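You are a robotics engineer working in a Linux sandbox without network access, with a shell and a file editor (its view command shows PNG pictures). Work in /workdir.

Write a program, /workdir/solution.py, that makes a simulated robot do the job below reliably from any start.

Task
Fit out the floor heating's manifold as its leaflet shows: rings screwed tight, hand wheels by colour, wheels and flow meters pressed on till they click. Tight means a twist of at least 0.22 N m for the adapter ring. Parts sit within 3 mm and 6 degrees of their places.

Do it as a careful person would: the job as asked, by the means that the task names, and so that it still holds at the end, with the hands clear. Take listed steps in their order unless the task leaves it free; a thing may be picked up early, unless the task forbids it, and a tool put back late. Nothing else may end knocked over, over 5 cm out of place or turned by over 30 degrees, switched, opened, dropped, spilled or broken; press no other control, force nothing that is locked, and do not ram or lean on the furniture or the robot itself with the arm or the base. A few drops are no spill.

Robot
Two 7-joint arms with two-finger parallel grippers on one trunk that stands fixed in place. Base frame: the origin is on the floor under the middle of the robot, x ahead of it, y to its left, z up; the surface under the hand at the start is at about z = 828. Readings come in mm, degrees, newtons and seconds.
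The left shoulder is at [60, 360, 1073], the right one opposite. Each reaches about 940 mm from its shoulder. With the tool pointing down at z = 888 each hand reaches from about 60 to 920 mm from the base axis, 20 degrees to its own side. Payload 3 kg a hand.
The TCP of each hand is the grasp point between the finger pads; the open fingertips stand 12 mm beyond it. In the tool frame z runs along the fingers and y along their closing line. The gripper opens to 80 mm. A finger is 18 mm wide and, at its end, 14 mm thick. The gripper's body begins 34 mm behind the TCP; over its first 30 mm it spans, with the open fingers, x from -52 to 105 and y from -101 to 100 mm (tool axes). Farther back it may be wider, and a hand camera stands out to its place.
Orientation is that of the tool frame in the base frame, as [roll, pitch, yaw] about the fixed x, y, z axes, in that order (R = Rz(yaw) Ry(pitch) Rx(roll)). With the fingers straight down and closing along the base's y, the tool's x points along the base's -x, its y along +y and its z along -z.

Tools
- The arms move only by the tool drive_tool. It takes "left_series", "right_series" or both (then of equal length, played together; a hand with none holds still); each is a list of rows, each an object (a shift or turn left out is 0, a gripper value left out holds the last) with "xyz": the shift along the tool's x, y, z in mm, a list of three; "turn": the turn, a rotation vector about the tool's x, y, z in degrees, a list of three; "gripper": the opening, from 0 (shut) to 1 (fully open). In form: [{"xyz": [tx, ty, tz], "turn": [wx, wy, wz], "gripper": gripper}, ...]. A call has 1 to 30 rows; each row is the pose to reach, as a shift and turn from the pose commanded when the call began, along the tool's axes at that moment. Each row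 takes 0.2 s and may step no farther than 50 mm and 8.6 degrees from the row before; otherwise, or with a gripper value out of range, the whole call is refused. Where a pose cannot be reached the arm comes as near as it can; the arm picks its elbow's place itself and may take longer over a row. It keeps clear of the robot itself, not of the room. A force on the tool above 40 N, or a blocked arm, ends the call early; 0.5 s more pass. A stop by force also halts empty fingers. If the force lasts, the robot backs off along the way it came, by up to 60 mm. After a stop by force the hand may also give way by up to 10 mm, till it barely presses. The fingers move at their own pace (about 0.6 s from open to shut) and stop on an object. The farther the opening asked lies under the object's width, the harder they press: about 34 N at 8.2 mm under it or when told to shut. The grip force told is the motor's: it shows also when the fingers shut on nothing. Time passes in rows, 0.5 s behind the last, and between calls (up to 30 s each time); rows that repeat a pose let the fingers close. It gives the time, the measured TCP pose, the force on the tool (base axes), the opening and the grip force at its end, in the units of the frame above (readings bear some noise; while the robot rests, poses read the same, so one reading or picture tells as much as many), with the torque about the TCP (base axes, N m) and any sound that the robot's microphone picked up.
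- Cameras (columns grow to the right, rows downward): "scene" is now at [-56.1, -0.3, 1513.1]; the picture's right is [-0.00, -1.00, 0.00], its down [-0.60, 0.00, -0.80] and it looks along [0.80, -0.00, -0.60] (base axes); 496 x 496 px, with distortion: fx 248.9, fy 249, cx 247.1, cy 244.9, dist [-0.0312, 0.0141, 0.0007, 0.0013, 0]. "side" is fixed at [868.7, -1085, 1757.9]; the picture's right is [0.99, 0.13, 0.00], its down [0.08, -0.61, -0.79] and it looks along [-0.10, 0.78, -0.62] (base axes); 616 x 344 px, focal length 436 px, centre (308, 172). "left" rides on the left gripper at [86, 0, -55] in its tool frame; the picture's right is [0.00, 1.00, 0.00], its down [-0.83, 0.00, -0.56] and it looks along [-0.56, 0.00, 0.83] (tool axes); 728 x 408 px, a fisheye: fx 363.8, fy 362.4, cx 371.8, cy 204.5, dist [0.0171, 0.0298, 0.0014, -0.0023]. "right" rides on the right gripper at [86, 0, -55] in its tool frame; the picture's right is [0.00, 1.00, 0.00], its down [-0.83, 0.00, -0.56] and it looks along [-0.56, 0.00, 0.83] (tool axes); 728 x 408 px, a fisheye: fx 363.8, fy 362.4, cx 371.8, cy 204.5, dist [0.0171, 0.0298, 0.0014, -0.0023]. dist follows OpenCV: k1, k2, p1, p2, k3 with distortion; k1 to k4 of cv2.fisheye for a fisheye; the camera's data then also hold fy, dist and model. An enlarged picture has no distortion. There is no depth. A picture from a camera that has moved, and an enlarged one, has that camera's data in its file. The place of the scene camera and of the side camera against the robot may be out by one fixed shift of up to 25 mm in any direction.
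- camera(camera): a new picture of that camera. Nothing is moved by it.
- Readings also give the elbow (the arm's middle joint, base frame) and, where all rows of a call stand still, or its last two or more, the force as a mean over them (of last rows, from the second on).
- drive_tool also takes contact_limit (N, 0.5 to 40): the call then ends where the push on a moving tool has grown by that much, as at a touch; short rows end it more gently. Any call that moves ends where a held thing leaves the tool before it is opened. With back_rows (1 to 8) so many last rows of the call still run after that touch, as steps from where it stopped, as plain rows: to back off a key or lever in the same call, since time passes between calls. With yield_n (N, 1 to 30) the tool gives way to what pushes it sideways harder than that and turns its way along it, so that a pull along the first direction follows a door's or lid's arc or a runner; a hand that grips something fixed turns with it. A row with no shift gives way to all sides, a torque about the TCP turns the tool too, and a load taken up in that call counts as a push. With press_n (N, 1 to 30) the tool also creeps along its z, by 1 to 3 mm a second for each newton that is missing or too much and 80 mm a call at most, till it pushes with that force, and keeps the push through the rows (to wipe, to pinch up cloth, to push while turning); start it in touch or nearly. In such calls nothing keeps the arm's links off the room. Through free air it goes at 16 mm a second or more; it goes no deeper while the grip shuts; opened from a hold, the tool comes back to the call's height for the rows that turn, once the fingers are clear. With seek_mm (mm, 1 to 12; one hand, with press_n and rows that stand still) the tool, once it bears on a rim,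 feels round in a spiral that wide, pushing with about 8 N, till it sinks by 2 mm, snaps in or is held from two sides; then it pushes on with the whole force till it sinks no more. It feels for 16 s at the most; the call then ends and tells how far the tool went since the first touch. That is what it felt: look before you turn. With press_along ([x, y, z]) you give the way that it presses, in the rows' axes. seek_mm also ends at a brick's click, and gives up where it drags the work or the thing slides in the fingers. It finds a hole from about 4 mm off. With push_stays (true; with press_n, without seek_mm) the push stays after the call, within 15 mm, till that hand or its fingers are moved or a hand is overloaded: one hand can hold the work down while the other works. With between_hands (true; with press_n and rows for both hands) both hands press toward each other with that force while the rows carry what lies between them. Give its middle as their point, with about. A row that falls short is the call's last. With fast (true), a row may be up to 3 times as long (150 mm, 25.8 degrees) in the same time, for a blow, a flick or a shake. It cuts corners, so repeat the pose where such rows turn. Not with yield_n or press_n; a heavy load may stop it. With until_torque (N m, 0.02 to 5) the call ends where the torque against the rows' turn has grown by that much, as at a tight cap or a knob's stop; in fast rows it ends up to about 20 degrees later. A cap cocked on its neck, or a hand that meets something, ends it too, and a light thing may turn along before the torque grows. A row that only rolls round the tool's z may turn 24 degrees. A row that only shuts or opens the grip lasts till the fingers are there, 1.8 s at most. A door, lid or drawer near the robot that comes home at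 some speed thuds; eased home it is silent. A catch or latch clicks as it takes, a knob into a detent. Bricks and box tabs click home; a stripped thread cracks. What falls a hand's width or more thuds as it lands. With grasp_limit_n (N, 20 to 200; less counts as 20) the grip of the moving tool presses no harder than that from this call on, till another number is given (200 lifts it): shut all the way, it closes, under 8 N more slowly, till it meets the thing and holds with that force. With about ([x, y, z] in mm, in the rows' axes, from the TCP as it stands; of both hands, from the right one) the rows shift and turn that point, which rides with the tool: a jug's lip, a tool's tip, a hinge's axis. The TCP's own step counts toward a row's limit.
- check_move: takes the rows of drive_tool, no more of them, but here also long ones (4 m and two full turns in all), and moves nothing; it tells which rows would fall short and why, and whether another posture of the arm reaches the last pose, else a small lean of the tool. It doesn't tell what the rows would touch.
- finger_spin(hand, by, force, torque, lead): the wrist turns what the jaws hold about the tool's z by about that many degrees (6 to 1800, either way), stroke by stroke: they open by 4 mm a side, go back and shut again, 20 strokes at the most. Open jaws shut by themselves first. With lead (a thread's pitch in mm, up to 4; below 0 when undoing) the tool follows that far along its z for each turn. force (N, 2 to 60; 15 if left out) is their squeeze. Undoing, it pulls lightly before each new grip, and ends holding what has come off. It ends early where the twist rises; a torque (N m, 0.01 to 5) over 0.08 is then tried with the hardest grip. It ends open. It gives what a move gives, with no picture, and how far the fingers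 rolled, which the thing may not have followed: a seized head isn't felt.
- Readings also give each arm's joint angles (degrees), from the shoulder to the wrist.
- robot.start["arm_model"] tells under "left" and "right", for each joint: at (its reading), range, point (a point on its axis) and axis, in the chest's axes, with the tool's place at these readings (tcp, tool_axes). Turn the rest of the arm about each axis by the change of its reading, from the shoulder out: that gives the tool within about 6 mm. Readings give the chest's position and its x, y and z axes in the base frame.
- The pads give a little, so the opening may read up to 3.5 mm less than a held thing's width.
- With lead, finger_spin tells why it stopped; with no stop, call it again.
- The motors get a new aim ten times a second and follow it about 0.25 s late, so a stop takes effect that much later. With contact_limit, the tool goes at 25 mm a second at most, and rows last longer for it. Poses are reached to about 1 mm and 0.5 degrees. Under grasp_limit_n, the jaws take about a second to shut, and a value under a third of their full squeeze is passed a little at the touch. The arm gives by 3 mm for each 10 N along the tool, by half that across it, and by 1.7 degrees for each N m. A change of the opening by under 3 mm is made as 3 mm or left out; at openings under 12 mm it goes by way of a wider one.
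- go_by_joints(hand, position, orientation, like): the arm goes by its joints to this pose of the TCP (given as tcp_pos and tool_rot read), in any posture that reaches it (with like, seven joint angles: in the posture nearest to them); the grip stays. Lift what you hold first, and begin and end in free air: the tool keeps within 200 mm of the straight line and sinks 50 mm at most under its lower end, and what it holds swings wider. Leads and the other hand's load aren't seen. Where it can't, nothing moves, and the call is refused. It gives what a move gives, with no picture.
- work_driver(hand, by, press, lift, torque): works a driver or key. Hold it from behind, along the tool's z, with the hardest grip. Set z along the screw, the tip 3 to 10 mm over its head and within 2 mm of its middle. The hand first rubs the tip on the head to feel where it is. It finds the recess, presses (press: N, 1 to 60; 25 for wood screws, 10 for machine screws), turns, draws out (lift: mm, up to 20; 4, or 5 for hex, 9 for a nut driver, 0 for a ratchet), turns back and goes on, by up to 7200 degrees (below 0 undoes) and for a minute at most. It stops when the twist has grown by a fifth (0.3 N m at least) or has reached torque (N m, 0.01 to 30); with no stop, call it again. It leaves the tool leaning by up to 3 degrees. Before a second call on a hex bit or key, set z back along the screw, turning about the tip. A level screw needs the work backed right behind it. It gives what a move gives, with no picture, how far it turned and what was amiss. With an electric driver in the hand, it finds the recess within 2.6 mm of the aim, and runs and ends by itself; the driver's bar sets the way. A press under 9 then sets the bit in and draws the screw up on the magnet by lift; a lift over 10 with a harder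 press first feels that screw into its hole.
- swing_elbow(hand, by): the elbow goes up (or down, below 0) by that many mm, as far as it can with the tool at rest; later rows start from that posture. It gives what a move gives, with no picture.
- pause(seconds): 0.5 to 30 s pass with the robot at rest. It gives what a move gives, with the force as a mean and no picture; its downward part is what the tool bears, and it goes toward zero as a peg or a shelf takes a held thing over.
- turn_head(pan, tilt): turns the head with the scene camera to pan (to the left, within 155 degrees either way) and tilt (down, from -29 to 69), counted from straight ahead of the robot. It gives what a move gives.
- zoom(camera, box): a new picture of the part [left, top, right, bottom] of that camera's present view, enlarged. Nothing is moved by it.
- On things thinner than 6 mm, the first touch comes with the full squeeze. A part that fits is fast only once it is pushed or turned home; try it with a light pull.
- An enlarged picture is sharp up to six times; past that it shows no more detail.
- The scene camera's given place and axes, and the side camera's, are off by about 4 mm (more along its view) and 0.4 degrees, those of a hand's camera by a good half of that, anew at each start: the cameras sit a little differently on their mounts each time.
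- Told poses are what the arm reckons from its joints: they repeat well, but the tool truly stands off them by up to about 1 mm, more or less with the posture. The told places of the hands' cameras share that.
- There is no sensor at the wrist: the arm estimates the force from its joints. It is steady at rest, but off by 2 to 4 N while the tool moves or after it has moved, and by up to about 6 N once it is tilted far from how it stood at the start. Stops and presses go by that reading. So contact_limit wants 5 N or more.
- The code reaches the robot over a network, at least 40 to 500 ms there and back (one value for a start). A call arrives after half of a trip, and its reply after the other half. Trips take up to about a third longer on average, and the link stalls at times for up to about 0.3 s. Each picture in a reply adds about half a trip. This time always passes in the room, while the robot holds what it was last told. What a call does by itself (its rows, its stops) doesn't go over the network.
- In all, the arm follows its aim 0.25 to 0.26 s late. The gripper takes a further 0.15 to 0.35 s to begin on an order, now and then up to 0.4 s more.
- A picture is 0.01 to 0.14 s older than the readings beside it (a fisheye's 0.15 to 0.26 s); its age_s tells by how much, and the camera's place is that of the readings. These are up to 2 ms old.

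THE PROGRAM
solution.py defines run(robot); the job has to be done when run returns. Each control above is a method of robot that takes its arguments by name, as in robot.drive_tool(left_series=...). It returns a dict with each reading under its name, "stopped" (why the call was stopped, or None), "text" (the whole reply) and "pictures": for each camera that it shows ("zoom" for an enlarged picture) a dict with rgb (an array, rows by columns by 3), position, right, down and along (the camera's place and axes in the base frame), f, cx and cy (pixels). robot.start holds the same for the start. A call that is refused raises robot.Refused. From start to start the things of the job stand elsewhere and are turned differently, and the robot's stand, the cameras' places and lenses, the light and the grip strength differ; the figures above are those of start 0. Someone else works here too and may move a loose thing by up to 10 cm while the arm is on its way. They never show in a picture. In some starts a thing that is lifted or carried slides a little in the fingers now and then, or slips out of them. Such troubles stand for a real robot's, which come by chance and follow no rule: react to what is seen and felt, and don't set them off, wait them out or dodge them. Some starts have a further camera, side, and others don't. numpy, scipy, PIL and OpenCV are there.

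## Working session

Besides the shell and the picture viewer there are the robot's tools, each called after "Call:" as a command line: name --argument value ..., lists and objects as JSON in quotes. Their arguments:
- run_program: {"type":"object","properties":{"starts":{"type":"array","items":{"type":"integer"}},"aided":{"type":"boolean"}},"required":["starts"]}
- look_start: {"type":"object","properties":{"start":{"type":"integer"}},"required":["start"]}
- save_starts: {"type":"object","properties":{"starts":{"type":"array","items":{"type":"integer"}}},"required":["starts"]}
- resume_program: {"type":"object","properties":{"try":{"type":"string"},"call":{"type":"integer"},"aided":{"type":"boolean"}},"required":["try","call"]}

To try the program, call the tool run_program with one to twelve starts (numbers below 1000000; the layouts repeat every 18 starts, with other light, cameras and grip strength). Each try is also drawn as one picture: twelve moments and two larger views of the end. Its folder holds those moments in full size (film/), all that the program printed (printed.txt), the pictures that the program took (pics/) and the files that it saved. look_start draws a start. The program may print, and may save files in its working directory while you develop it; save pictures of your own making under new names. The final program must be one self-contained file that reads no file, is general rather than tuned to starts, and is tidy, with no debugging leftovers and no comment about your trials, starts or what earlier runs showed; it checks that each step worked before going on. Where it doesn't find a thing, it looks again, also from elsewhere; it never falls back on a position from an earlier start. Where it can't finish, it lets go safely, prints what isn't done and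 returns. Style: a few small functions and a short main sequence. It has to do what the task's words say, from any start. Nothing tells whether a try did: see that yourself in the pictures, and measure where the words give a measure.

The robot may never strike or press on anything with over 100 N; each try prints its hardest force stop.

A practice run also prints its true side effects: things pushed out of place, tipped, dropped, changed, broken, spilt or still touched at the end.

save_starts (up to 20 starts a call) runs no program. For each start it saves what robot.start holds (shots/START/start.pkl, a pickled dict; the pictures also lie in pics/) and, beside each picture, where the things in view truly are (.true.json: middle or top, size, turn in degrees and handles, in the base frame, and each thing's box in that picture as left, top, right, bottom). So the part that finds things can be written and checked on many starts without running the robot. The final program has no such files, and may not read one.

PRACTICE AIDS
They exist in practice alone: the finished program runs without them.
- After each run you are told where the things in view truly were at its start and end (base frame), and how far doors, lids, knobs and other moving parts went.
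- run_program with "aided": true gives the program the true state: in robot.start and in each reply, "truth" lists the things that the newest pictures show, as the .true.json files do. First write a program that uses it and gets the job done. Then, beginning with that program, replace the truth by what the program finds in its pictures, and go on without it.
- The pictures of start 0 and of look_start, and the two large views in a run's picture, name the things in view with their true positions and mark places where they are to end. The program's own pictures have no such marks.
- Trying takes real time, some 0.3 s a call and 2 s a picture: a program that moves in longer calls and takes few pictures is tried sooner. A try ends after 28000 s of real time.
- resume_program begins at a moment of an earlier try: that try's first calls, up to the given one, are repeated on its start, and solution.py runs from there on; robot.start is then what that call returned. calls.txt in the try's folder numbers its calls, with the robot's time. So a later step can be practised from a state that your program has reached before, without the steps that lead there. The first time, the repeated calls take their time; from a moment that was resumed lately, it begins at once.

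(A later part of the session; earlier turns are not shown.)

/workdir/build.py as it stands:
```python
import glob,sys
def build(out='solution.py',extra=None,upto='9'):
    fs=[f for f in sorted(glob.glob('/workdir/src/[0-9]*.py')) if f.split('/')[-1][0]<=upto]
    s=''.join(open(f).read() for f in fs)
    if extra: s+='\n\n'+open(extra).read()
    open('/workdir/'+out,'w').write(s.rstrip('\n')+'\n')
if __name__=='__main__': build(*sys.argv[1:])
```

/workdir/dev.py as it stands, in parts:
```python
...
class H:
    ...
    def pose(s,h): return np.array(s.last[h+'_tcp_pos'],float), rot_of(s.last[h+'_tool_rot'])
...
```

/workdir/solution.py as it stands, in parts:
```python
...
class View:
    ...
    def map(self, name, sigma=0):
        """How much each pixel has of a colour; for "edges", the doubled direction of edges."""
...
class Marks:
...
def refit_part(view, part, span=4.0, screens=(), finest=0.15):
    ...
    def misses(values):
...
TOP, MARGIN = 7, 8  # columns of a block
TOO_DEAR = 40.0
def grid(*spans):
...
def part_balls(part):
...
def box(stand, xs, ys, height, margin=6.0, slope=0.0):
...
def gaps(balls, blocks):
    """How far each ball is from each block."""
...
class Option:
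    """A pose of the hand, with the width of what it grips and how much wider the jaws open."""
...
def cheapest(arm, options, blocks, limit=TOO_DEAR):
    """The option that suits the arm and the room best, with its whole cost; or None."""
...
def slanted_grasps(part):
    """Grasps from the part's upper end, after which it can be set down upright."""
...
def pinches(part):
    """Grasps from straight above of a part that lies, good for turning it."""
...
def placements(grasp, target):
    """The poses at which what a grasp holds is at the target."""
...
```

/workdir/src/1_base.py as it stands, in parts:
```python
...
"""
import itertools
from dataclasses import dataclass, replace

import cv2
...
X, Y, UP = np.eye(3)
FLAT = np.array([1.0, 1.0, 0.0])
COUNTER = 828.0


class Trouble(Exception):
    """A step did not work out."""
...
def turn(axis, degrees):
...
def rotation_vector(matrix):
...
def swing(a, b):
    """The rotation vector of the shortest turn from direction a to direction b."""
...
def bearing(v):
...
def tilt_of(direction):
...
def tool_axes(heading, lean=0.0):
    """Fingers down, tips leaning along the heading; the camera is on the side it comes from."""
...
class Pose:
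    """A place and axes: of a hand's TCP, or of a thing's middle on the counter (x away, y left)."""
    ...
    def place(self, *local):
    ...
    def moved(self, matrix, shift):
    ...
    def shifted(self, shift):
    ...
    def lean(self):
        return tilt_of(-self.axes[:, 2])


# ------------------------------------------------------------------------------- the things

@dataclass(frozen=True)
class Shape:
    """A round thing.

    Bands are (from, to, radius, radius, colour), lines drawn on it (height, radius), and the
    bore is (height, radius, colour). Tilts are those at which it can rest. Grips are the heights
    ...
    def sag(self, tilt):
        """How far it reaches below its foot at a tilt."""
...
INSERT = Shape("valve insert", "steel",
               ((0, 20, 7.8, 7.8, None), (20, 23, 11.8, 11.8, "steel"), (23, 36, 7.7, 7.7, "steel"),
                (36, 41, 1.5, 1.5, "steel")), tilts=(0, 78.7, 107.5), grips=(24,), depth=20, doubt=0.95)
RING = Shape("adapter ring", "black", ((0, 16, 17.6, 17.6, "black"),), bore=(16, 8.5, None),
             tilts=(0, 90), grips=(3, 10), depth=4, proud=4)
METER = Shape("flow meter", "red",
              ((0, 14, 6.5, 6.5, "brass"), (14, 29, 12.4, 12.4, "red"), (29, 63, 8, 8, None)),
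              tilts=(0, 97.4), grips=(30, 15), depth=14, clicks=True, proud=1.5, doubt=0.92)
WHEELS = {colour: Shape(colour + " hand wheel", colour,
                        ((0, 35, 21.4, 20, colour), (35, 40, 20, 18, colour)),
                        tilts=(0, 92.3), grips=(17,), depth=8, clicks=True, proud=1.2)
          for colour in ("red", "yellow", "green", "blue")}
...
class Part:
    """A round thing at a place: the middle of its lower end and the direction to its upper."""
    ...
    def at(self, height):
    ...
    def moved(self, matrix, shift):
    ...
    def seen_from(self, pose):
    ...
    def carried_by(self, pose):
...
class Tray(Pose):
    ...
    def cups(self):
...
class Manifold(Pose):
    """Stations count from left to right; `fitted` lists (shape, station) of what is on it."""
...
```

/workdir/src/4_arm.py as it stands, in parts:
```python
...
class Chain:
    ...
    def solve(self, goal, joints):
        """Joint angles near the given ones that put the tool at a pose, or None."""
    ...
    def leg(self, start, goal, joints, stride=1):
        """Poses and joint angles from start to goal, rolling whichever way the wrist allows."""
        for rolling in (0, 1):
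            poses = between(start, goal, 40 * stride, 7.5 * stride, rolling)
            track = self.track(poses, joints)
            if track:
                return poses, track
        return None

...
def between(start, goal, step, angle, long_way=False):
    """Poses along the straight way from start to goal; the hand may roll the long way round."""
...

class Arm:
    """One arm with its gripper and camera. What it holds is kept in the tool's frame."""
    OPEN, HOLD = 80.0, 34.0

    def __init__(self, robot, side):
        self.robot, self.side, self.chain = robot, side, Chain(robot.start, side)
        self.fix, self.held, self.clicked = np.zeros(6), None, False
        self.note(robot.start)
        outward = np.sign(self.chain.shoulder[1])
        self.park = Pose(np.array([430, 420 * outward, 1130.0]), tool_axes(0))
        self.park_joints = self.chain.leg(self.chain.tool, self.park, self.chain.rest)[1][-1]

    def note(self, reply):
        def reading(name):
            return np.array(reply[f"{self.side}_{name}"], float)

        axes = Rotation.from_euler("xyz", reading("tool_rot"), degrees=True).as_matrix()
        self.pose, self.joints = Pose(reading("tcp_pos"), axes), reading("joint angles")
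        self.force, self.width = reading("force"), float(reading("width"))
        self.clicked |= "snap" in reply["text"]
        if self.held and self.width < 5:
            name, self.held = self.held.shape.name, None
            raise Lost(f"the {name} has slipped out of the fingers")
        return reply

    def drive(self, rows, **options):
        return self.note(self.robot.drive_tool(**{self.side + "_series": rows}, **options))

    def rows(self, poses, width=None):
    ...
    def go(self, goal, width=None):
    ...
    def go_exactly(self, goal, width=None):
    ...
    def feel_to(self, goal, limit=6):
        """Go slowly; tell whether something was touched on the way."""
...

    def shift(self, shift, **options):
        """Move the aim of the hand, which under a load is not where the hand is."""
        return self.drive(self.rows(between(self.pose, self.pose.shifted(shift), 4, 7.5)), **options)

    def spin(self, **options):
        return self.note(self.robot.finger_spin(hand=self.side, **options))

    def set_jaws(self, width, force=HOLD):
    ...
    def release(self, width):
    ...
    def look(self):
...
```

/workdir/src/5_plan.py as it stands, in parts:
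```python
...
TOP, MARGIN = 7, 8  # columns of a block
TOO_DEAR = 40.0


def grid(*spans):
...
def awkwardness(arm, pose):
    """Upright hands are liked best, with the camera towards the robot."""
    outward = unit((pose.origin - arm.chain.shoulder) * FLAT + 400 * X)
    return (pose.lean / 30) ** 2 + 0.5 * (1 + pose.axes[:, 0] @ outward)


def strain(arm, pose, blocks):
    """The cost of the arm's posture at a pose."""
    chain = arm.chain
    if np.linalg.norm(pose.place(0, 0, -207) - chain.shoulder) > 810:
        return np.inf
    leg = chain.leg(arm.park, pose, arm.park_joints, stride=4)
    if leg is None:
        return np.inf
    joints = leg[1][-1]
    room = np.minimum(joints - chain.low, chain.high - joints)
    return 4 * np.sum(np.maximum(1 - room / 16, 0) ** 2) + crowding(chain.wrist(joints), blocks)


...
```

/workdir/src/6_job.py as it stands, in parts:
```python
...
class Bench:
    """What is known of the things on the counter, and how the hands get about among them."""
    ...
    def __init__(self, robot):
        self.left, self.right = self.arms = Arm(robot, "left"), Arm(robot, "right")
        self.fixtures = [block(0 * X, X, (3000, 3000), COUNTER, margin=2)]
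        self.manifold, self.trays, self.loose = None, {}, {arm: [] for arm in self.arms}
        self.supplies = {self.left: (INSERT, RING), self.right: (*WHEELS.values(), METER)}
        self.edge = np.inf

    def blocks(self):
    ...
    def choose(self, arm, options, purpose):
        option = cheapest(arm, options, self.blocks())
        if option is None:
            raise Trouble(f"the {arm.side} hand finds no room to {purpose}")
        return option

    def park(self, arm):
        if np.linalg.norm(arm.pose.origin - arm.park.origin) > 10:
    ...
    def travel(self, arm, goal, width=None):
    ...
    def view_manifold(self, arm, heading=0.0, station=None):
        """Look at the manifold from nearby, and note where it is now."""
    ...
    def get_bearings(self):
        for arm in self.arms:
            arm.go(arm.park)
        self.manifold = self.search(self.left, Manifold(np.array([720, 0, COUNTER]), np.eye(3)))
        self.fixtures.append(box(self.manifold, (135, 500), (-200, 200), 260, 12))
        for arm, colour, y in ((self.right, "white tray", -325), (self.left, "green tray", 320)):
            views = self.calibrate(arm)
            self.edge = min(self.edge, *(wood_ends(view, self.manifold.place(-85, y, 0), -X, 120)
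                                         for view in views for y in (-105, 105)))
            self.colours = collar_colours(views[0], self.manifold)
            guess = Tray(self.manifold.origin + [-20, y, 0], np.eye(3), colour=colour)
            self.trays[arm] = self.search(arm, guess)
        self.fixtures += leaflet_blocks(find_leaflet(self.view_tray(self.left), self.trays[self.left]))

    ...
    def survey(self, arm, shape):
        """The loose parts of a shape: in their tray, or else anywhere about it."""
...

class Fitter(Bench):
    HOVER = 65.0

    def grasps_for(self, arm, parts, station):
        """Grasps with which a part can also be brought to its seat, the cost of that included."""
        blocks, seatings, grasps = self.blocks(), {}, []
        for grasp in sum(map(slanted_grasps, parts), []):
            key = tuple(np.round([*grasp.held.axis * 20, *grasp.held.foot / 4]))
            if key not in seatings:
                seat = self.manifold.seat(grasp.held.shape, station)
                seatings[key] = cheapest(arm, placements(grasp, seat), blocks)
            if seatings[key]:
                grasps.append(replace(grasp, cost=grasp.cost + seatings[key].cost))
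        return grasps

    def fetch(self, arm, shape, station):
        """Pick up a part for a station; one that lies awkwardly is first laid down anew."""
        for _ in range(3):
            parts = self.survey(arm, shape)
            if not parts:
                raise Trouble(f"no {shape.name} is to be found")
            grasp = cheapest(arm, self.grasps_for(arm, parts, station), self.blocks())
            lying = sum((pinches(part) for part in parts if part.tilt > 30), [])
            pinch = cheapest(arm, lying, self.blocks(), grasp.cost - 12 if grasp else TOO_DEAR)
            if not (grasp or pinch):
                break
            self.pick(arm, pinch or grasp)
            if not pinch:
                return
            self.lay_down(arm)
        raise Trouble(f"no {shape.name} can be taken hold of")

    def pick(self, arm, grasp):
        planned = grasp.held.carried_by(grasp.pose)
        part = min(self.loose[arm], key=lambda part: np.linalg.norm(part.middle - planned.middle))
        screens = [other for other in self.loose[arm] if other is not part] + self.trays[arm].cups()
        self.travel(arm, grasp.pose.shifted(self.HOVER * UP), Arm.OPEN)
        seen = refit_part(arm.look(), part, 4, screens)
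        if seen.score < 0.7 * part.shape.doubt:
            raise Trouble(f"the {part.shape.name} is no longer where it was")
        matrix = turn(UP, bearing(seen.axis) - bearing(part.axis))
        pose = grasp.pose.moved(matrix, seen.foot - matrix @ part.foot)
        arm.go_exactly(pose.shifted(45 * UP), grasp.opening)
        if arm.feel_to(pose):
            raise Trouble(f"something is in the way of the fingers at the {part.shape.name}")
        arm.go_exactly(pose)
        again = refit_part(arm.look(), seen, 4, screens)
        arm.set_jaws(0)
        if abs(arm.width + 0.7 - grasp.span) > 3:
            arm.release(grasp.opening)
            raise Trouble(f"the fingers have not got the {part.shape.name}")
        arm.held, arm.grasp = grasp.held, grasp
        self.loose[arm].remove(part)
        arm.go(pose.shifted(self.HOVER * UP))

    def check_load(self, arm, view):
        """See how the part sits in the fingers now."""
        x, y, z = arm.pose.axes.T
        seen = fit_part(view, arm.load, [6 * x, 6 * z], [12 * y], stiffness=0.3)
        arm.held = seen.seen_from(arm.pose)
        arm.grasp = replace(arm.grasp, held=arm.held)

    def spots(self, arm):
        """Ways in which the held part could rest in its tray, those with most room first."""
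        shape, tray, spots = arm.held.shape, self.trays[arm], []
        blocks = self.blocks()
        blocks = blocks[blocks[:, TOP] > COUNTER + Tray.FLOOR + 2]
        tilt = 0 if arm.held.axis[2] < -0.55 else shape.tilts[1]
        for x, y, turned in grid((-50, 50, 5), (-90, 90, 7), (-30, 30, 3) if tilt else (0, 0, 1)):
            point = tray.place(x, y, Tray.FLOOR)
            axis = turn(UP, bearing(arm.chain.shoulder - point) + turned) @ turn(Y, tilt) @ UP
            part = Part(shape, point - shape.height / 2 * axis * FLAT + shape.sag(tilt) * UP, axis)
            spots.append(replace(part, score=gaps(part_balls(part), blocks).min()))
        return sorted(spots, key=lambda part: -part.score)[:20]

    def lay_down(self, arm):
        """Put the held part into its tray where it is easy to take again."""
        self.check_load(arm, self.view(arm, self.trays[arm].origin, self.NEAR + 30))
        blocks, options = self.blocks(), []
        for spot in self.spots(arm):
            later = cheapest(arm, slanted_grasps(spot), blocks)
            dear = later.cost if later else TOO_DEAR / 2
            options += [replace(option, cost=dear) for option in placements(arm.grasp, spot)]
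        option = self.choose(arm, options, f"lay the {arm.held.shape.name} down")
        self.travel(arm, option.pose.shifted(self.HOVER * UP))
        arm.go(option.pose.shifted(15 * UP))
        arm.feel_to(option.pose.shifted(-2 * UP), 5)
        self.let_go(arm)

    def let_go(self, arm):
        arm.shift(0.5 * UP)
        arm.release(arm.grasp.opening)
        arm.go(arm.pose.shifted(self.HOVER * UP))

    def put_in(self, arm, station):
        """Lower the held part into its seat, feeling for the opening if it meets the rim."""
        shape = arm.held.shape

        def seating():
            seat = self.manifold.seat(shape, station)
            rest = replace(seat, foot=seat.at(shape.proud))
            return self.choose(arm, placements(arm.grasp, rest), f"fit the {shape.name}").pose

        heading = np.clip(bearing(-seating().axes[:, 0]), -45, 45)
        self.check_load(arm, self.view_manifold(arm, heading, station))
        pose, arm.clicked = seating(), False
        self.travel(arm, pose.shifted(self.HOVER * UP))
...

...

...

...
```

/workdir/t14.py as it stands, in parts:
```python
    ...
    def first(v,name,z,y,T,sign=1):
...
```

```bash
cd /workdir && cat runs/020_start0/printed.txt | cut -c1-220; echo; cat runs/021_start0/printed.txt | cut -c1-200; ls runs/021_start0; grep -rh "heard" runs/*/printed.txt | cut -c1-200 | sort | uniq -c | sort -rn | head
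```

```text
[755.   78.  918.4] [21.9 46.2  0.3 71.7 -0.2 62.4 22.1]
 shut 352.6 [754.8  78.1 918.5] 50.0 F [-2.1  3.4 -0.7] M [-0.08, 0.4, -0.14] 34.4 30.4  False
turn0 354.7 [754.8  77.7 918.2] -28.3 F [ 1.5  0.8 -0.6] M [0.19, 0.33, -0.12] 34.4 30.9 eft hand): the torque grew by the amount asked; the commanded pose is now the measured one False
 shut 358.0 [754.8  78.1 918.1] 49.9 F [1.8 0.6 1. ] M [0.1, 0.35, -0.15] 35.2 30.4  False
turn1 359.3 [754.8  78.  918. ] 21.1 F [1.8 0.8 0.3] M [0.13, 0.33, -0.1] 35.2 30.0 eft hand): the torque grew by the amount asked; the commanded pose is now the measured one False
open 360.5 [754.8  78.  918. ] 21.0 F [1.9 0.4 0.3] M [0.17, 0.36, -0.13] 46.2 0.0  False
[23.9 45.9 -2.7 72.3  2.2 61.8 42. ]
spin 370.1 [754.7  77.8 918.1] -49.9 F [1.3 1.7 0. ] M [0.03, -0.01, -0.18] 54.4 0.0  False
ead pan, tilt: [-0.1, 37.0]
fingers rolled: 100.0
strokes: 2

[755.   78.  918.4] [21.9 46.2  0.3 71.7 -0.2 62.4 22.1]
turn0 354.7 918.9 -50.3 F [0.2 0.6 1.9] M -0.06 34.6 20.2  False
turn1 360.6 918.0 -49.7 F [ 2.   0.6 -0.2] M -0.19 35.6 19.8  False
turn2 366.0 917.4 -50.0 F [ 2.   0.4 -0.9] M -0.07 35.4 19.8  False
turn3 371.2 917.1 -49.8 F [-2.2  0.1 -0.9] M -0.3 34.6 20.1  False
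turn4 377.6 916.0 -50.2 F [2.5 1.8 1.8] M -0.23 35.6 20.4  False
turn5 383.7 917.1 -50.3 F [-2.4  2.7  1.5] M -0.1 35.4 19.9  False
turn6 389.5 915.9 -50.1 F [-1.   2.3 -0.2] M -0.11 34.6 20.2  False
turn7 395.4 916.0 -49.6 F [1.5 1.8 0.5] M -0.05 35.6 20.2  False
turn8 401.0 914.9 -50.3 F [-1.9 -0.4 -0.2] M -0.19 35.4 19.4  False
turn9 406.6 914.5 -50.0 F [ 1.8  2.6 -1.1] M -0.16 34.6 19.8  False
turn10 412.5 914.3 -49.4 F [-3.8  3.4 -0.2] M -0.13 34.6 19.9  False
    [-169.0]
turn11 418.9 914.4 -50.2 F [ 1.1  1.5 -1.1] M -0.16 35.2 18.3  False
    [-175.0]
turn12 424.6 914.3 -50.2 F [ 1.8  2.5 -0.4] M -0.06 35.2 18.5  False
    [-176.0]
turn13 430.2 914.4 -49.9 F [2.9 4.2 0.8] M -0.16 35.2 30.3  False
    [-180.0]
turn14 436.0 914.5 -49.7 F [3.1 3.3 0. ] M 0.06 35.4 30.8  False
    [178.0]
open 437.5 914.3 -50.0 F [ 1.8  0.4 -0.8] M -0.16 46.2 0.0  False
calls.txt
film
film.png
pics
printed.txt
solution.py
      1 push: p=[738.7, 109.8, 937.8] r=[179.9, 25.3, -150.3] F=[-5.6, -2.1, 16.3] M=[-0.08, 0.26, -0.13] w=41.0 g=31.9  ['heard: snap']
      1 push9: p=[669.7, -3.3, 918.4] r=[-179.9, 0.5, -140.0] F=[-2.5, -3.0, 23.4] M=[0.2, 0.16, 0.05] w=15.9 g=18.3  ['heard: snap']
      1 open: t=185.0 p=[753.5, 85.6, 966.3] r=[176.2, 26.8, -151.4] F=[0.5, -2.8, 9.7] M=[0.25, 0.07, 0.04] w=59.9 g=0.0 stop=- ['heard: thud', 'stops so far: 4, the hardest at 59 N']
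```

```bash
cd /workdir && python3 - <<'EOF'
import re
def sub(path, old, new):
    s=open(path).read(); assert s.count(old)==1, (path, old, s.count(old)); open(path,'w').write(s.replace(old,new))
A='src/4_arm.py'
sub(A,'''    def spin(self, **options):
        return self.note(self.robot.finger_spin(hand=self.side, **options))
''','''    def wind_up(self, heading, width, force):
        """Open the jaws of the upright hand, roll it to a heading and shut them again."""
        rows = rolling(self.pose.heading - heading)
        self.drive([{"gripper": width / self.OPEN}, *rows, {**rows[-1], "gripper": 0}],
                   grasp_limit_n=force)

    def twist_rises(self, degrees, torque, lead):
        reply = self.robot.finger_spin(hand=self.side, by=degrees, force=20, torque=torque, lead=lead)
        return "rose to the torque" in (self.note(reply)["stopped"] or "")
''')
sub(A,'''class Arm:
''','''def rolling(degrees, advance=0.0):
    """Rows that roll the tool round its z, and move it along that."""
    shares = np.linspace(0, 1, int(abs(degrees) / 23) + 2)[1:]
    return [{"xyz": [0, 0, advance * t], "turn": [0, 0, degrees * t]} for t in (*shares, 1)]


class Arm:
''')
sub(A,'''        for rolling in (0, 1):
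            poses = between(start, goal, 40 * stride, 7.5 * stride, rolling)''','''        for long_way in (False, True):
            poses = between(start, goal, 40 * stride, 7.5 * stride, long_way)''')
sub(A,'''        self.fix, self.held, self.clicked = np.zeros(6), None, False
''','''        self.fix, self.held, self.grasp, self.clicked = np.zeros(6), None, None, False
        self.aim, self.misses = None, []  # the pose last chosen, and those that led to trouble
''')
B='src/1_base.py'
sub(B,'''        return tilt_of(-self.axes[:, 2])
''','''        return tilt_of(-self.axes[:, 2])

    @property
    def heading(self):
        return bearing(-self.axes[:, 0])

    def resembles(self, other):
        return (np.linalg.norm(self.origin - other.origin) < 12
                and np.linalg.norm(rotation_vector(self.axes.T @ other.axes)) < 18)
''')
P='src/5_plan.py'
sub(P,'''    return (pose.lean / 30) ** 2 + 0.5 * (1 + pose.axes[:, 0] @ outward)
''','''    missed = sum(pose.resembles(miss) for miss in arm.misses)
    return (pose.lean / 30) ** 2 + 0.5 * (1 + pose.axes[:, 0] @ outward) + 5 * missed
''')
sub(P,'''    if np.linalg.norm(pose.place(0, 0, -207) - chain.shoulder) > 810:
        return np.inf
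    leg = chain.leg(arm.park, pose, arm.park_joints, stride=4)
    if leg is None:
        return np.inf
''','''    if np.linalg.norm(pose.place(0, 0, -207) - chain.shoulder) > 810:
        return np.inf
    leg = chain.leg(arm.park, pose, arm.park_joints, stride=4)
    if leg is None or chain.solve(pose.shifted(HOVER * UP), leg[1][-1]) is None:
        return np.inf
''')
sub(P,'''TOO_DEAR = 40.0
''','''TOO_DEAR = 40.0
HOVER = 65.0  # from this high over its goal the hand comes straight down
''')
EOF
sed -i 's/self\.HOVER/HOVER/g' src/6_job.py && grep -n "HOVER = " src/*
```

```text
src/5_plan.py:9:HOVER = 65.0  # from this high over its goal the hand comes straight down
src/6_job.py:132:    HOVER = 65.0
```

```bash
cd /workdir && python3 - <<'EOF'
def sub(path, old, new):
    s=open(path).read(); assert s.count(old)==1, (path, old, s.count(old)); open(path,'w').write(s.replace(old,new))
J='src/6_job.py'
s=open(J).read()
head=s[:s.index('class Fitter(Bench):')]
body='''class Fitter(Bench):
    """Takes the parts from their trays and puts them on the manifold."""

    def grasps_for(self, arm, parts, station):
        """Grasps with which a part can also be brought to its seat, the cost of that included."""
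        blocks, seatings, grasps = self.blocks(), {}, []
        for grasp in sum(map(slanted_grasps, parts), []):
            key = tuple(np.round([*grasp.held.axis * 20, *grasp.held.foot / 4]))
            if key not in seatings:
                seat = self.manifold.seat(grasp.held.shape, station)
                seatings[key] = cheapest(arm, placements(grasp, seat), blocks)
            if seatings[key]:
                grasps.append(replace(grasp, cost=grasp.cost + seatings[key].cost))
        return grasps

    def fetch(self, arm, shape, station):
        """Pick up a part for a station; one that lies awkwardly is first laid down anew."""
        for _ in range(3):
            parts = self.survey(arm, shape)
            if not parts:
                raise Trouble(f"no {shape.name} is to be found")
            grasp = cheapest(arm, self.grasps_for(arm, parts, station), self.blocks())
            lying = sum((pinches(part) for part in parts if part.tilt > 30), [])
            pinch = cheapest(arm, lying, self.blocks(), grasp.cost - 12 if grasp else TOO_DEAR)
            if not (grasp or pinch):
                break
            self.pick(arm, pinch or grasp)
            if not pinch:
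                return
            self.lay_down(arm)
        raise Trouble(f"no {shape.name} can be taken hold of")

    def pick(self, arm, grasp):
        """Look at the part from above and again between the fingers, grip it and lift it."""
        planned, arm.aim = grasp.held.carried_by(grasp.pose), grasp.pose
        part = min(self.loose[arm], key=lambda part: np.linalg.norm(part.middle - planned.middle))
        screens = [other for other in self.loose[arm] if other is not part] + self.trays[arm].cups()

        def seen_again(part, share):
            seen = refit_part(arm.look(), part, 4, screens)
            if seen.score < share * part.shape.doubt or np.linalg.norm(seen.foot - part.foot) > 5:
                raise Trouble(f"the {part.shape.name} is no longer where it was")
            return seen

        self.travel(arm, grasp.pose.shifted(HOVER * UP), Arm.OPEN)
        seen = seen_again(part, 0.75)
        matrix = turn(UP, bearing(seen.axis) - bearing(part.axis))
        pose = grasp.pose.moved(matrix, seen.foot - matrix @ part.foot)
        arm.come_down(pose, 45, grasp.opening)
        seen_again(seen, 0.55)
        arm.set_jaws(0)
        if abs(arm.width + 0.7 - grasp.span) > 3:
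            arm.release(grasp.opening)
            raise Trouble(f"the fingers have not got the {part.shape.name}")
        arm.held, arm.grasp = grasp.held, grasp
        self.loose[arm].remove(part)
        arm.go(pose.shifted(HOVER * UP))

    def spots(self, arm):
        """Ways in which the held part could rest in its tray, those with most room first."""
        shape, tray, spots = arm.held.shape, self.trays[arm], []
        blocks = self.blocks()
        blocks = blocks[blocks[:, TOP] > COUNTER + Tray.FLOOR + 2]
        tilt = 0 if arm.held.axis[2] < -0.55 else shape.tilts[1]
        for x, y, turned in grid((-50, 50, 5), (-90, 90, 7), (-30, 30, 3) if tilt else (0, 0, 1)):
            point = tray.place(x, y, Tray.FLOOR)
            axis = turn(UP, bearing(arm.chain.shoulder - point) + turned) @ turn(Y, tilt) @ UP
            part = Part(shape, point - shape.height / 2 * axis * FLAT + shape.sag(tilt) * UP, axis)
            spots.append(replace(part, score=gaps(part_balls(part), blocks).min()))
        return sorted(spots, key=lambda part: -part.score)[:20]

    def lay_down(self, arm):
        """Put the held part into its tray where it is easy to take again."""
        arm.check_load(self.view(arm, self.trays[arm].origin, self.NEAR + 30))
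        blocks, options = self.blocks(), []
        for spot in self.spots(arm):
            later = cheapest(arm, slanted_grasps(spot), blocks)
            dear = later.cost if later else TOO_DEAR / 2
            options += [replace(option, cost=dear) for option in placements(arm.grasp, spot)]
        pose = self.choose(arm, options, f"lay the {arm.held.shape.name} down").pose
        self.travel(arm, pose.shifted(HOVER * UP))
        arm.go(pose.shifted(15 * UP))
        arm.feel_to(pose.shifted(-2 * UP), 5)
        arm.let_go()

    def seating(self, arm, station):
        """The pose of the hand at which the held part rests on its seat."""
        seat = self.manifold.seat(arm.held.shape, station)
        rest = replace(seat, foot=seat.at(seat.shape.proud))
        return self.choose(arm, placements(arm.grasp, rest), f"fit the {seat.shape.name}").pose

    def put_in(self, arm, station):
        """Lower the held part into its seat, feeling for the opening if it meets the rim."""
        shape, heading = arm.held.shape, np.clip(self.seating(arm, station).heading, -45, 45)
        arm.check_load(self.view_manifold(arm, heading, station))
        pose, arm.clicked = self.seating(arm, station), False
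        self.travel(arm, pose.shifted(HOVER * UP))
        arm.go_exactly(pose.shifted((shape.depth + 7) * UP))
        if arm.check_load(arm.look()) > 1.5:
            raise Trouble(f"the {shape.name} has slid in the fingers")
        touched = arm.feel_to(pose.shifted(-7 * UP))
        if touched and arm.pose.origin[2] - pose.origin[2] > shape.depth / 2:
            down = -arm.pose.axes[2]
            arm.drive([{"xyz": [0, 0, 0]}] * 2, press_n=10, seek_mm=4, press_along=down.tolist())
        if not touched or arm.pose.origin[2] - pose.origin[2] > shape.depth / 2:
            raise Trouble(f"the {shape.name} does not find its seat")

    def confirm(self, arm, shape, station):
        """See that a part is on its seat, and note it as fitted."""
        others, before = self.manifold.parts(), self.manifold.fitted
        self.manifold.fitted += ((shape, station),)
        view = self.view_manifold(arm, 0, station)
        seat = self.manifold.seat(shape, station)
        seat = replace(seat, foot=seat.at(0 if shape.clicks else shape.proud))
        screens = [part for part in others if np.linalg.norm((part.foot - seat.foot) * FLAT) > 20]
        seen = fit_part(view, seat, [3 * X, 3 * Y], screens=screens)
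        if seen.score < 0.7 * shape.doubt or np.linalg.norm(seen.foot - seat.foot) > 3:
            self.manifold.fitted = before
            raise Trouble(f"the {shape.name} is not seen in its place")

    def fit(self, shape, station):
        arm = self.left if shape in self.supplies[self.left] else self.right
        if not arm.held:
            self.fetch(arm, shape, station)
        self.put_in(arm, station)
        if shape.clicks:
            arm.press_home()
        arm.let_go()
        self.confirm(arm, shape, station)

    def best_arm(self, options, purpose):
        def cost(arm):
            option = cheapest(arm, options, self.blocks())
            if option is None:
                return np.inf
            return option.cost + np.linalg.norm(option.pose.origin - arm.chain.shoulder) / 20

        arm = min(self.arms, key=cost)
        self.choose(arm, options, purpose)
        return arm

    def screw_tight(self, station):
        """Run a ring down in short strokes with a grip that slips well above the twist wanted."""
        def grips():
            point = self.manifold.seat(RING, station).at(RING.proud + 14)
            return [Option(Pose(point, tool_axes(0)), 0, 35, 11)]

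        arm = self.best_arm(grips(), "screw the ring")
        self.view_manifold(arm, 0, station)
        grip = self.choose(arm, grips(), "screw the ring")
        self.travel(arm, grip.pose.shifted(HOVER * UP), grip.opening)
        arm.come_down(grip.pose, 25)
        for stroke in range(24):
            arm.wind_up(50, grip.opening, 30)
            if abs(arm.width - grip.span) > 3:
                raise Trouble("the fingers have not got the ring")
            if stroke >= 11 and stroke % 2 and arm.twist_rises(100, 0.3, LEAD):
                arm.wind_up(20, grip.opening, 30)
                arm.drive(rolling(40))
                arm.let_go(grip.opening)
                return
            if stroke < 11 or not stroke % 2:
                arm.drive(rolling(100, LEAD * 100 / 360 * (stroke < 9)))
        raise Trouble("the ring does not come tight")

    def slide_manifold(self, x):
        """Draw the manifold near by its front bar, or push it away, till its middle is at x."""
        way = np.sign(x - self.manifold.origin[0])

        def hooks():
            heading = bearing(self.manifold.axes[:, 0])
            return [Option(Pose(self.manifold.place(Manifold.FRONT - way * 38, 0, z),
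                                tool_axes(heading, lean)), (z - 40) / 4, Arm.OPEN)
                    for z in (40, 44, 48) for lean in (0, 7, 14)]

        if abs(x - self.manifold.origin[0]) < 8:
            return
        arm = self.best_arm(hooks(), "move the manifold")
        self.view_manifold(arm)
        pose = self.choose(arm, hooks(), "move the manifold").pose
        self.travel(arm, pose.shifted(HOVER * UP), Arm.OPEN)
        arm.come_down(pose, HOVER)
        along, distance = way * self.manifold.axes[:, 0], abs(x - self.manifold.origin[0])
        arm.shift((distance + 14) * along)
        arm.shift(-12 * along)
        self.manifold = self.manifold.shifted(distance * along)
        arm.go(arm.pose.shifted(HOVER * UP))
        self.view_manifold(arm)
        if abs(x - self.manifold.origin[0]) > 12:
            raise Trouble("the manifold has not come along")

    def bring_near(self):
        """Have the back row within reach of both arms, and of one of them with an upright hand."""
        far = np.array([[np.linalg.norm((spigot.foot - arm.chain.shoulder) * FLAT) for arm in self.arms]
                        for spigot in self.manifold.parts()[:4]])
        excess = max(far.min(1).max() - 785, far.max() - 885) / 0.82
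        if excess > 0:
            self.slide_manifold(max(self.manifold.origin[0] - excess - 9, self.home - self.edge - 15))

    def put_back(self):
        if self.home - self.manifold.origin[0] > 20:
            self.slide_manifold(self.home)

    def persist(self, step, *arguments):
        """Do a step; after a mishap get the hands clear and try it again."""
        for tries_left in reversed(range(6)):
            try:
                return step(*arguments)
            except Trouble:
                for arm in self.arms:
                    with suppress(Trouble):
                        arm.get_clear()
                if not tries_left:
                    raise

    def give_up(self, trouble):
        """Tell what is not done, and leave the bench in order."""
        print(f"Stopped, because {trouble}.")
        for arm in self.arms:
            with suppress(Trouble):
                if arm.held:
                    self.persist(self.lay_down, arm)
        with suppress(Trouble):
            self.put_back()


def run(robot):
    job = Fitter(robot)
    try:
        job.persist(job.get_bearings)
        job.persist(job.bring_near)
        for shape, station in itertools.product((INSERT, RING), (3, 2, 1, 0)):
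            job.persist(job.fit, shape, station)
        for station in range(4):
            job.persist(job.screw_tight, station)
        for station, colour in enumerate(job.colours):
            job.persist(job.fit, WHEELS[colour], station)
        job.persist(job.put_back)
        for station in range(4):
            job.persist(job.fit, METER, station)
    except Trouble as trouble:
        job.give_up(trouble)
    for arm in job.arms:
        with suppress(Trouble):
            job.park(arm)
'''
open(J,'w').write(head+body)
sub(J,'''            raise Trouble(f"the {arm.side} hand finds no room to {purpose}")
        return option
''','''            raise Trouble(f"the {arm.side} hand finds no room to {purpose}")
        arm.aim = option.pose
        return option
''')
sub(J,'''        self.fixtures.append(box(self.manifold, (135, 500), (-200, 200), 260, 12))
''','''        self.home = self.manifold.origin[0]
        self.fixtures.append(box(self.manifold, (135, 500), (-200, 200), 260, 12))
''')
sub(J,'''        self.edge = np.inf
''','''        self.home, self.edge, self.colours = 0.0, np.inf, ()
''')
B='src/1_base.py'
sub(B,'''import itertools
''','''import itertools
from contextlib import suppress
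''')
sub(B,'''COUNTER = 828.0
''','''COUNTER = 828.0
LEAD = 1.5  # of the rings' thread
''')
A='src/4_arm.py'
sub(A,'''        self.force, self.width = reading("force"), float(reading("width"))
''','''        self.force, self.width = reading("force"), float(reading("width"))
        self.gripping = reading("grip_force") > 8
''')
sub(A,'''    def drive(self, rows, **options):
        return self.note(self.robot.drive_tool(**{self.side + "_series": rows}, **options))
''','''    def call(self, control, **arguments):
        try:
            return self.note(control(**arguments))
        except self.robot.Refused as refusal:
            raise Trouble(f"the robot refused a move: {refusal}") from None

    def drive(self, rows, **options):
        return self.call(self.robot.drive_tool, **{self.side + "_series": rows}, **options)
''')
sub(A,'''        reply = self.robot.finger_spin(hand=self.side, by=degrees, force=20, torque=torque, lead=lead)
        return "rose to the torque" in (self.note(reply)["stopped"] or "")
''','''        reply = self.call(self.robot.finger_spin, hand=self.side, by=degrees, force=20,
                          torque=torque, lead=lead)
        return "rose to the torque" in (reply["stopped"] or "")
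''')
sub(A,'''    def shift(self, shift, **options):
''','''    def come_down(self, goal, height, width=None):
        """Lower the open fingers to a pose, the last stretch of the way by feel."""
        self.go_exactly(goal.shifted(height * UP), width)
        if self.feel_to(goal):
            raise Trouble(f"something is in the way of the {self.side} fingers")
        self.go_exactly(goal)

    def press_home(self):
        """Push the held part down, harder and harder, till it clicks."""
        pushed = 0.0
        while not self.clicked and pushed < 32:
            if self.shift(-2.5 * UP)["stopped"]:
                pushed = 0
                break
            pushed += 2.5
        self.shift((pushed + 1) * UP)
        if not self.clicked:
            raise Trouble(f"the {self.held.shape.name} does not click")

    def let_go(self, width=None):
        self.shift(0.5 * UP)
        self.release(width or self.grasp.opening)
        self.go(self.pose.shifted(HOVER * UP))

    def get_clear(self):
        """After a mishap: note where it was, and lift the hand from whatever it is at."""
        if self.aim:
            self.misses.append(self.aim)
        self.aim = None
        if self.gripping and not self.held and self.width > 5:
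            self.set_jaws(self.width + 10)
        if self.pose.origin[2] < 985:
            self.go(self.pose.shifted(min(HOVER, 990 - self.pose.origin[2]) * UP))

    def shift(self, shift, **options):
''')
sub(A,'''    @property
    def load(self):
        """What it holds, in the base frame."""
        return self.held.carried_by(self.pose)
''','''    def check_load(self, view):
        """See how the part sits in the fingers now; tell how far its foot has moved."""
        x, y, z = self.pose.axes.T
        before = self.held.carried_by(self.pose)
        seen = fit_part(view, before, [6 * x, 6 * z], [12 * y], stiffness=0.3)
        self.held = seen.seen_from(self.pose)
        self.grasp = replace(self.grasp, held=self.held)
        return np.linalg.norm(seen.foot - before.foot)
''')
EOF
cat > log.py <<'EOF'
# ---- dev logging
import time as _t, traceback as _tb, pickle as _pk, os as _os, sys as _sys, json as _js
np.set_printoptions(precision=1, suppress=True, linewidth=200)
_LOG = open("log.txt", "w"); _S = dict(n=0, clock=0, depth=0)
def _log(*a): print(f"[{_S['n']:4d} {_S['clock']:4.0f}]" + "  " * _S['depth'], *a, file=_LOG, flush=True)
def _d(x):
    if isinstance(x, Option): return f"<opt {x.cost:.1f} at {x.pose.origin} h{x.pose.heading:.0f} lean{x.pose.lean:.0f} span{x.span:.0f}+{x.slack:.0f}>"
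    if isinstance(x, Part): return f"<{x.shape.name} {x.foot} t{x.tilt:.0f} b{bearing(x.axis):.0f} s{x.score:.2f}>"
    if isinstance(x, Pose): return f"<{x.origin} y{bearing(x.axes[:,0]):.1f} s{x.score:.2f}>"
    if isinstance(x, Arm): return x.side
    if isinstance(x, Shape): return x.name
    if isinstance(x, View): return "view"
    if isinstance(x, (list, tuple)): return "[" + " ".join(map(_d, x[:6])) + "]"
    if isinstance(x, float): return f"{x:.2f}"
    return str(x)[:60]
def _wrap(cls, name, after=None, before=True):
    if not hasattr(cls, name): return
    f = getattr(cls, name)
    def g(self, *a, **k):
        if before: _log(name, *map(_d, a)); _S['depth'] += 1
        try: r = f(self, *a, **k)
        except Trouble as e:
            if not getattr(e, 'told', 0): e.told = 1; _log("TROUBLE", e); print("TROUBLE", _S['n'], name, str(e)[:150])
            raise
        finally: _S['depth'] -= before
        if after: _log(" =" if before else name, after(self, r, *a))
        return r
    g.__name__ = name
    setattr(cls, name, g)
for _n in "fit pick lay_down put_in screw_tight slide_manifold give_up".split(): _wrap(Fitter, _n)
_wrap(Arm, "press_home", lambda s, r: f"{s.pose.origin} F{s.force}", False)
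for _n in "fetch confirm get_bearings".split(): _wrap(Fitter, _n, None, False)
_wrap(Arm, "get_clear", None, False)
_wrap(Bench, "view_manifold", lambda s, r, *a: _d(s.manifold), False)
_wrap(Bench, "search", lambda s, r, *a: _d(r), False)
_wrap(Bench, "calibrate", lambda s, r, a: f"{a.fix} edge {s.edge}", False)
_wrap(Bench, "survey", lambda s, r, a, sh: " ".join(f"{p.shape.name[:3]}{p.foot[:2].round()}t{p.tilt:.0f}:{p.score:.2f}" for p in s.loose[a]), False)
_wrap(Arm, "feel_to", lambda s, r, g, *a: f"{r} miss {s.pose.origin - g.origin} F{s.force}", False)
_wrap(Arm, "set_jaws", lambda s, r, *a: f"{float(a[0]):.0f} w{s.width} F{s.force}", False)
_fit_part, _choose, _persist = fit_part, Bench.choose, Fitter.persist
def fit_part(view, part, *a, **k):
    r = _fit_part(view, part, *a, **k)
    who = _sys._getframe(1).f_code.co_name
    if who == "refit_part": who = _sys._getframe(2).f_code.co_name
    if who in ("seen_again", "check_load", "confirm", "seated"): _log(f"see/{who} d{r.middle - part.middle} turn {np.linalg.norm(swing(part.axis, r.axis)):.1f} s{r.score:.2f}")
    return r
def _ch(s, arm, o, purpose):
    r = _choose(s, arm, o, purpose)
    if purpose != "look": _log("choose", purpose, _d(r))
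    return r
Bench.choose = _ch
_SHAPES = {s.name: s for s in (INSERT, RING, METER, *WHEELS.values())}
def _save(job):
    m = job.manifold; st = lambda p: (p.origin, p.axes)
    plain = {k: v for k, v in vars(job).items() if k not in ('left', 'right', 'arms', 'manifold', 'trays', 'loose', 'supplies', 'strays')}
    _pk.dump(dict(step=_S['step'], n=_S['n'], plain=plain, m=st(m), fitted=[(s.name, k) for s, k in m.fitted], start=_S['start'],
                  trays={a.side: (*st(t), t.colour) for a, t in job.trays.items()}, fix={a.side: a.fix for a in job.arms}), open(f"ck_{_S['n']}.pkl", "wb"))
def _load(job, c):
    vars(job).update(c['plain'])
    job.manifold = Manifold(*c['m'], fitted=tuple((_SHAPES[n], k) for n, k in c['fitted']))
    for a in job.arms:
        a.fix = c['fix'][a.side]; o, ax, col = c['trays'][a.side]; job.trays[a] = Tray(o, ax, colour=col)
def _per(job, step, *a):
    if _sys._getframe(1).f_code.co_name != 'run': return _persist(job, step, *a)
    _S['step'] = _S.get('step', 0) + 1; c = _S.get('ck')
    if c and _S['step'] == 1: _load(job, c)
    if c and _S['step'] <= c['step']: return
    if _S['step'] > _S.get('until', 99): raise SystemExit
    _persist(job, step, *a); _save(job); _log("-- done step", _S['step'])
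Fitter.persist = _per
class _Robot:
    def __init__(s, r): s._r = r; s.start = _S['start']; s.start.update(r.start); s.Refused = r.Refused
    def __getattr__(s, name):
        def call(**k):
            r = getattr(s._r, name)(**k); _S['n'] += 1; _S['clock'] = r.get('clock', _S['clock'])
            h = k.get('hand') or ('left' if 'left_series' in k else 'right')
            extra = [l for l in r['text'].split('\n') if not l.startswith(('left_', 'right_', 'chest', 'head pan', 'clock', 'left joints', 'right joints', 'stopped', 'stops so'))]
            odd = r['stopped'] and 'contact_limit' not in k
            who = {_sys._getframe(i).f_code.co_name for i in (3, 4, 5)}
            if name != 'camera' and (extra or odd or name == 'finger_spin' or 'seek_mm' in k or 'press_home' in who or ('slide_manifold' in who and 'shift' in who)):
                _log("*", name, r[h + '_tcp_pos'], r[h + '_tool_rot'], 'F', r[h + '_force'], 'M', r[h + '_moment'], 'w', r[h + '_width'], 'g', r[h + '_grip_force'], (r['stopped'] or '')[-130:], extra)
            return r
        return call
_run = run
def run(robot):
    t = _t.time(); _S['start'] = {k: v for k, v in robot.start.items() if k != 'pictures'}
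    opt = _js.load(open('/workdir/opt.json'))
    _S['until'] = opt.get('until', 99)
    if robot.start['clock'] > 0:
        _S['ck'] = c = _pk.load(open('/workdir/runs/' + opt['ck'], 'rb')); _S['start'] = dict(c['start']); _S['n'] = c['n']
    try: _run(_Robot(robot))
    except SystemExit: pass
    except Exception: _log(_tb.format_exc()); print("CRASH", _tb.format_exc()[-400:])
    print("real", round(_t.time() - t), "cpu", round(_t.process_time()), "sim", _S['clock'])
EOF
echo '{}' > opt.json; python3 build.py solution.py log.py && python3 -c "
import ast;ast.parse(open('solution.py').read())" && python3 -m pyflakes solution.py 2>/dev/null | head; tail -5 runs/019_start0/calls.txt; head -5 runs/021_start0/calls.txt; wc -l runs/021_start0/calls.txt
```

```text
252 522.2 s finger_spin
253 523.9 s drive_tool
254 526.8 s drive_tool
255 529.1 s drive_tool
256 530.0 s drive_tool
1 2.6 s drive_tool
2 4.3 s drive_tool
3 8.0 s drive_tool
4 8.2 s camera
5 13.4 s drive_tool
270 runs/021_start0/calls.txt
```

```bash
cd /workdir && sed -i "s/s.start.update(r.start);/s.start.update({k: v for k, v in r.start.items() if k != 'pictures'});/" log.py && python3 build.py solution.py log.py
```

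```text
(no output)
```

Call:
run_program --starts '[7,2]'

```text
start 7: the program ran to its end; ended at 1240 s after 688 calls; force stops 0; side effects: none; picture: runs/022_start7/film.png
truly, at the start (base frame, mm): heating manifold middle [616.0, -21.0, 868.0], turned -80.0 degrees; valve insert middle [688.0, 262.0, 852.0], turned -35.0 degrees; valve insert middle [646.0, 332.0, 852.0], turned -156.0 degrees; valve insert middle [615.0, 385.0, 852.0], turned -105.0 degrees; valve insert middle [629.0, 269.0, 852.0], turned -134.0 degrees; adapter ring middle [567.0, 396.0, 840.0], turned -85.0 degrees; red hand wheel middle [547.0, -247.0, 852.0], turned -89.0 degrees; flow meter middle [651.0, -382.0, 863.0], turned -89.0 degrees; adapter ring middle [573.0, 332.0, 840.0], turned -85.0 degrees; yellow hand wheel middle [653.0, -317.0, 852.0], turned -89.0 degrees; flow meter middle [597.0, -455.0, 863.0], turned -95.0 degrees; adapter ring middle [576.0, 278.0, 840.0], turned 102.0 degrees; green hand wheel middle [549.0, -320.0, 852.0], turned -89.0 degrees; flow meter middle [581.0, -384.0, 863.0], turned -89.0 degrees; adapter ring middle [578.0, 198.0, 840.0], turned -75.0 degrees; blue hand wheel middle [616.0, -235.0, 852.0], turned -90.0 degrees
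truly, at the end (base frame, mm): heating manifold middle [615.0, -21.0, 868.0], turned -80.0 degrees; valve insert middle [640.0, 78.0, 908.0], turned -40.0 degrees; valve insert middle [662.0, -44.0, 908.0], turned -176.0 degrees; valve insert middle [673.0, -105.0, 908.0], turned -123.0 degrees; valve insert middle [652.0, 17.0, 908.0], turned -155.0 degrees; adapter ring middle [640.0, 78.0, 908.0], turned -62.0 degrees; red hand wheel middle [640.0, 78.0, 927.0], turned -98.0 degrees; flow meter middle [563.0, 64.0, 909.0], turned -59.0 degrees; adapter ring middle [662.0, -44.0, 908.0], turned -171.0 degrees; yellow hand wheel middle [651.0, 17.0, 927.0], turned -80.0 degrees; flow meter middle [586.0, -58.0, 909.0], turned -76.0 degrees; adapter ring middle [674.0, -105.0, 908.0], turned 105.0 degrees; green hand wheel middle [662.0, -44.0, 927.0], turned -39.0 degrees; flow meter middle [574.0, 3.0, 909.0], turned -69.0 degrees; adapter ring middle [651.0, 17.0, 908.0], turned -31.0 degrees; blue hand wheel middle [674.0, -105.0, 927.0], turned -88.0 degrees
TROUBLE 434 put_in the yellow hand wheel has slid in the fingers
TROUBLE 621 pick something is in the way of the right fingers
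TROUBLE 632 pick something is in the way of the right fingers
real 1851 cpu 50 sim 1239.6

start 2: the program ran to its end; ended at 650 s after 398 calls; force stops 1, the hardest at 40 N; side effects: none; picture: runs/022_start2/film.png
truly, at the start (base frame, mm): heating manifold middle [782.0, -80.0, 868.0], turned -92.0 degrees; valve insert middle [781.0, 328.0, 852.0], turned 116.0 degrees; valve insert middle [853.0, 158.0, 852.0], turned 46.0 degrees; valve insert middle [775.0, 208.0, 852.0], turned 152.0 degrees; valve insert middle [789.0, 138.0, 852.0], turned -88.0 degrees; adapter ring middle [694.0, 346.0, 840.0], turned -152.0 degrees; red hand wheel middle [716.0, -312.0, 852.0], turned 104.0 degrees; flow meter middle [844.0, -440.0, 844.0], turned 127.0 degrees; adapter ring middle [769.0, 278.0, 840.0], turned 77.0 degrees; yellow hand wheel middle [819.0, -375.0, 852.0], turned -91.0 degrees; flow meter middle [784.0, -492.0, 863.0], turned -91.0 degrees; adapter ring middle [702.0, 227.0, 840.0], turned 61.0 degrees; green hand wheel middle [700.0, -382.0, 852.0], turned 4.0 degrees; flow meter middle [744.0, -439.0, 863.0], turned -91.0 degrees; adapter ring middle [724.0, 150.0, 840.0], turned -89.0 degrees; blue hand wheel middle [790.0, -293.0, 852.0], turned -39.0 degrees
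truly, at the end (base frame, mm): heating manifold middle [766.0, -79.0, 868.0], turned -92.0 degrees; valve insert middle [811.0, 13.0, 908.0], turned 85.0 degrees; valve insert middle [806.0, -111.0, 908.0], turned 53.0 degrees; valve insert middle [804.0, -173.0, 908.0], turned 72.0 degrees; valve insert middle [809.0, -49.0, 908.0], turned -106.0 degrees; adapter ring middle [811.0, 13.0, 912.0], turned 129.0 degrees; red hand wheel middle [716.0, -312.0, 852.0], turned 104.0 degrees; flow meter middle [844.0, -440.0, 844.0], turned 127.0 degrees; adapter ring middle [807.0, -111.0, 912.0], turned 46.0 degrees; yellow hand wheel middle [819.0, -375.0, 852.0], turned -91.0 degrees; flow meter middle [784.0, -492.0, 863.0], turned -91.0 degrees; adapter ring middle [805.0, -173.0, 912.0], turned 60.0 degrees; green hand wheel middle [700.0, -382.0, 852.0], turned 4.0 degrees; flow meter middle [744.0, -439.0, 863.0], turned -91.0 degrees; adapter ring middle [809.0, -49.0, 912.0], turned -32.0 degrees; blue hand wheel middle [790.0, -293.0, 852.0], turned -39.0 degrees
TROUBLE 51 pick the valve insert is no longer where it was
TROUBLE 63 pick the valve insert is no longer where it was
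TROUBLE 76 pick the valve insert is no longer where it was
TROUBLE 87 pick the valve insert is no longer where it was
TROUBLE 100 pick the valve insert is no longer where it was
TROUBLE 138 pick the valve insert is no longer where it was
TROUBLE 182 put_in the valve insert has slid in the fingers
TROUBLE 208 pick the valve insert is no longer where it was
TROUBLE 237 fetch no valve insert can be taken hold of
TROUBLE 275 pick the adapter ring is no longer where it was
TROUBLE 370 put_in the adapter ring has slid in the fingers
TROUBLE 383 screw_tight the left hand finds no room to screw the ring
TROUBLE 383 screw_tight the left hand finds no room to screw the ring
TROUBLE 383 screw_tight the left hand finds no room to screw the ring
TROUBLE 383 screw_tight the left hand finds no room to screw the ring
TROUBLE 383 screw_tight the left hand finds no room to screw the ring
TROUBLE 383 screw_tight the left hand finds no room to screw the ring
Stopped, because the left hand finds no room to screw the ring.
TROUBLE 397 slide_manifold the manifold has not come along
real 639 cpu 47 sim 650.0
```

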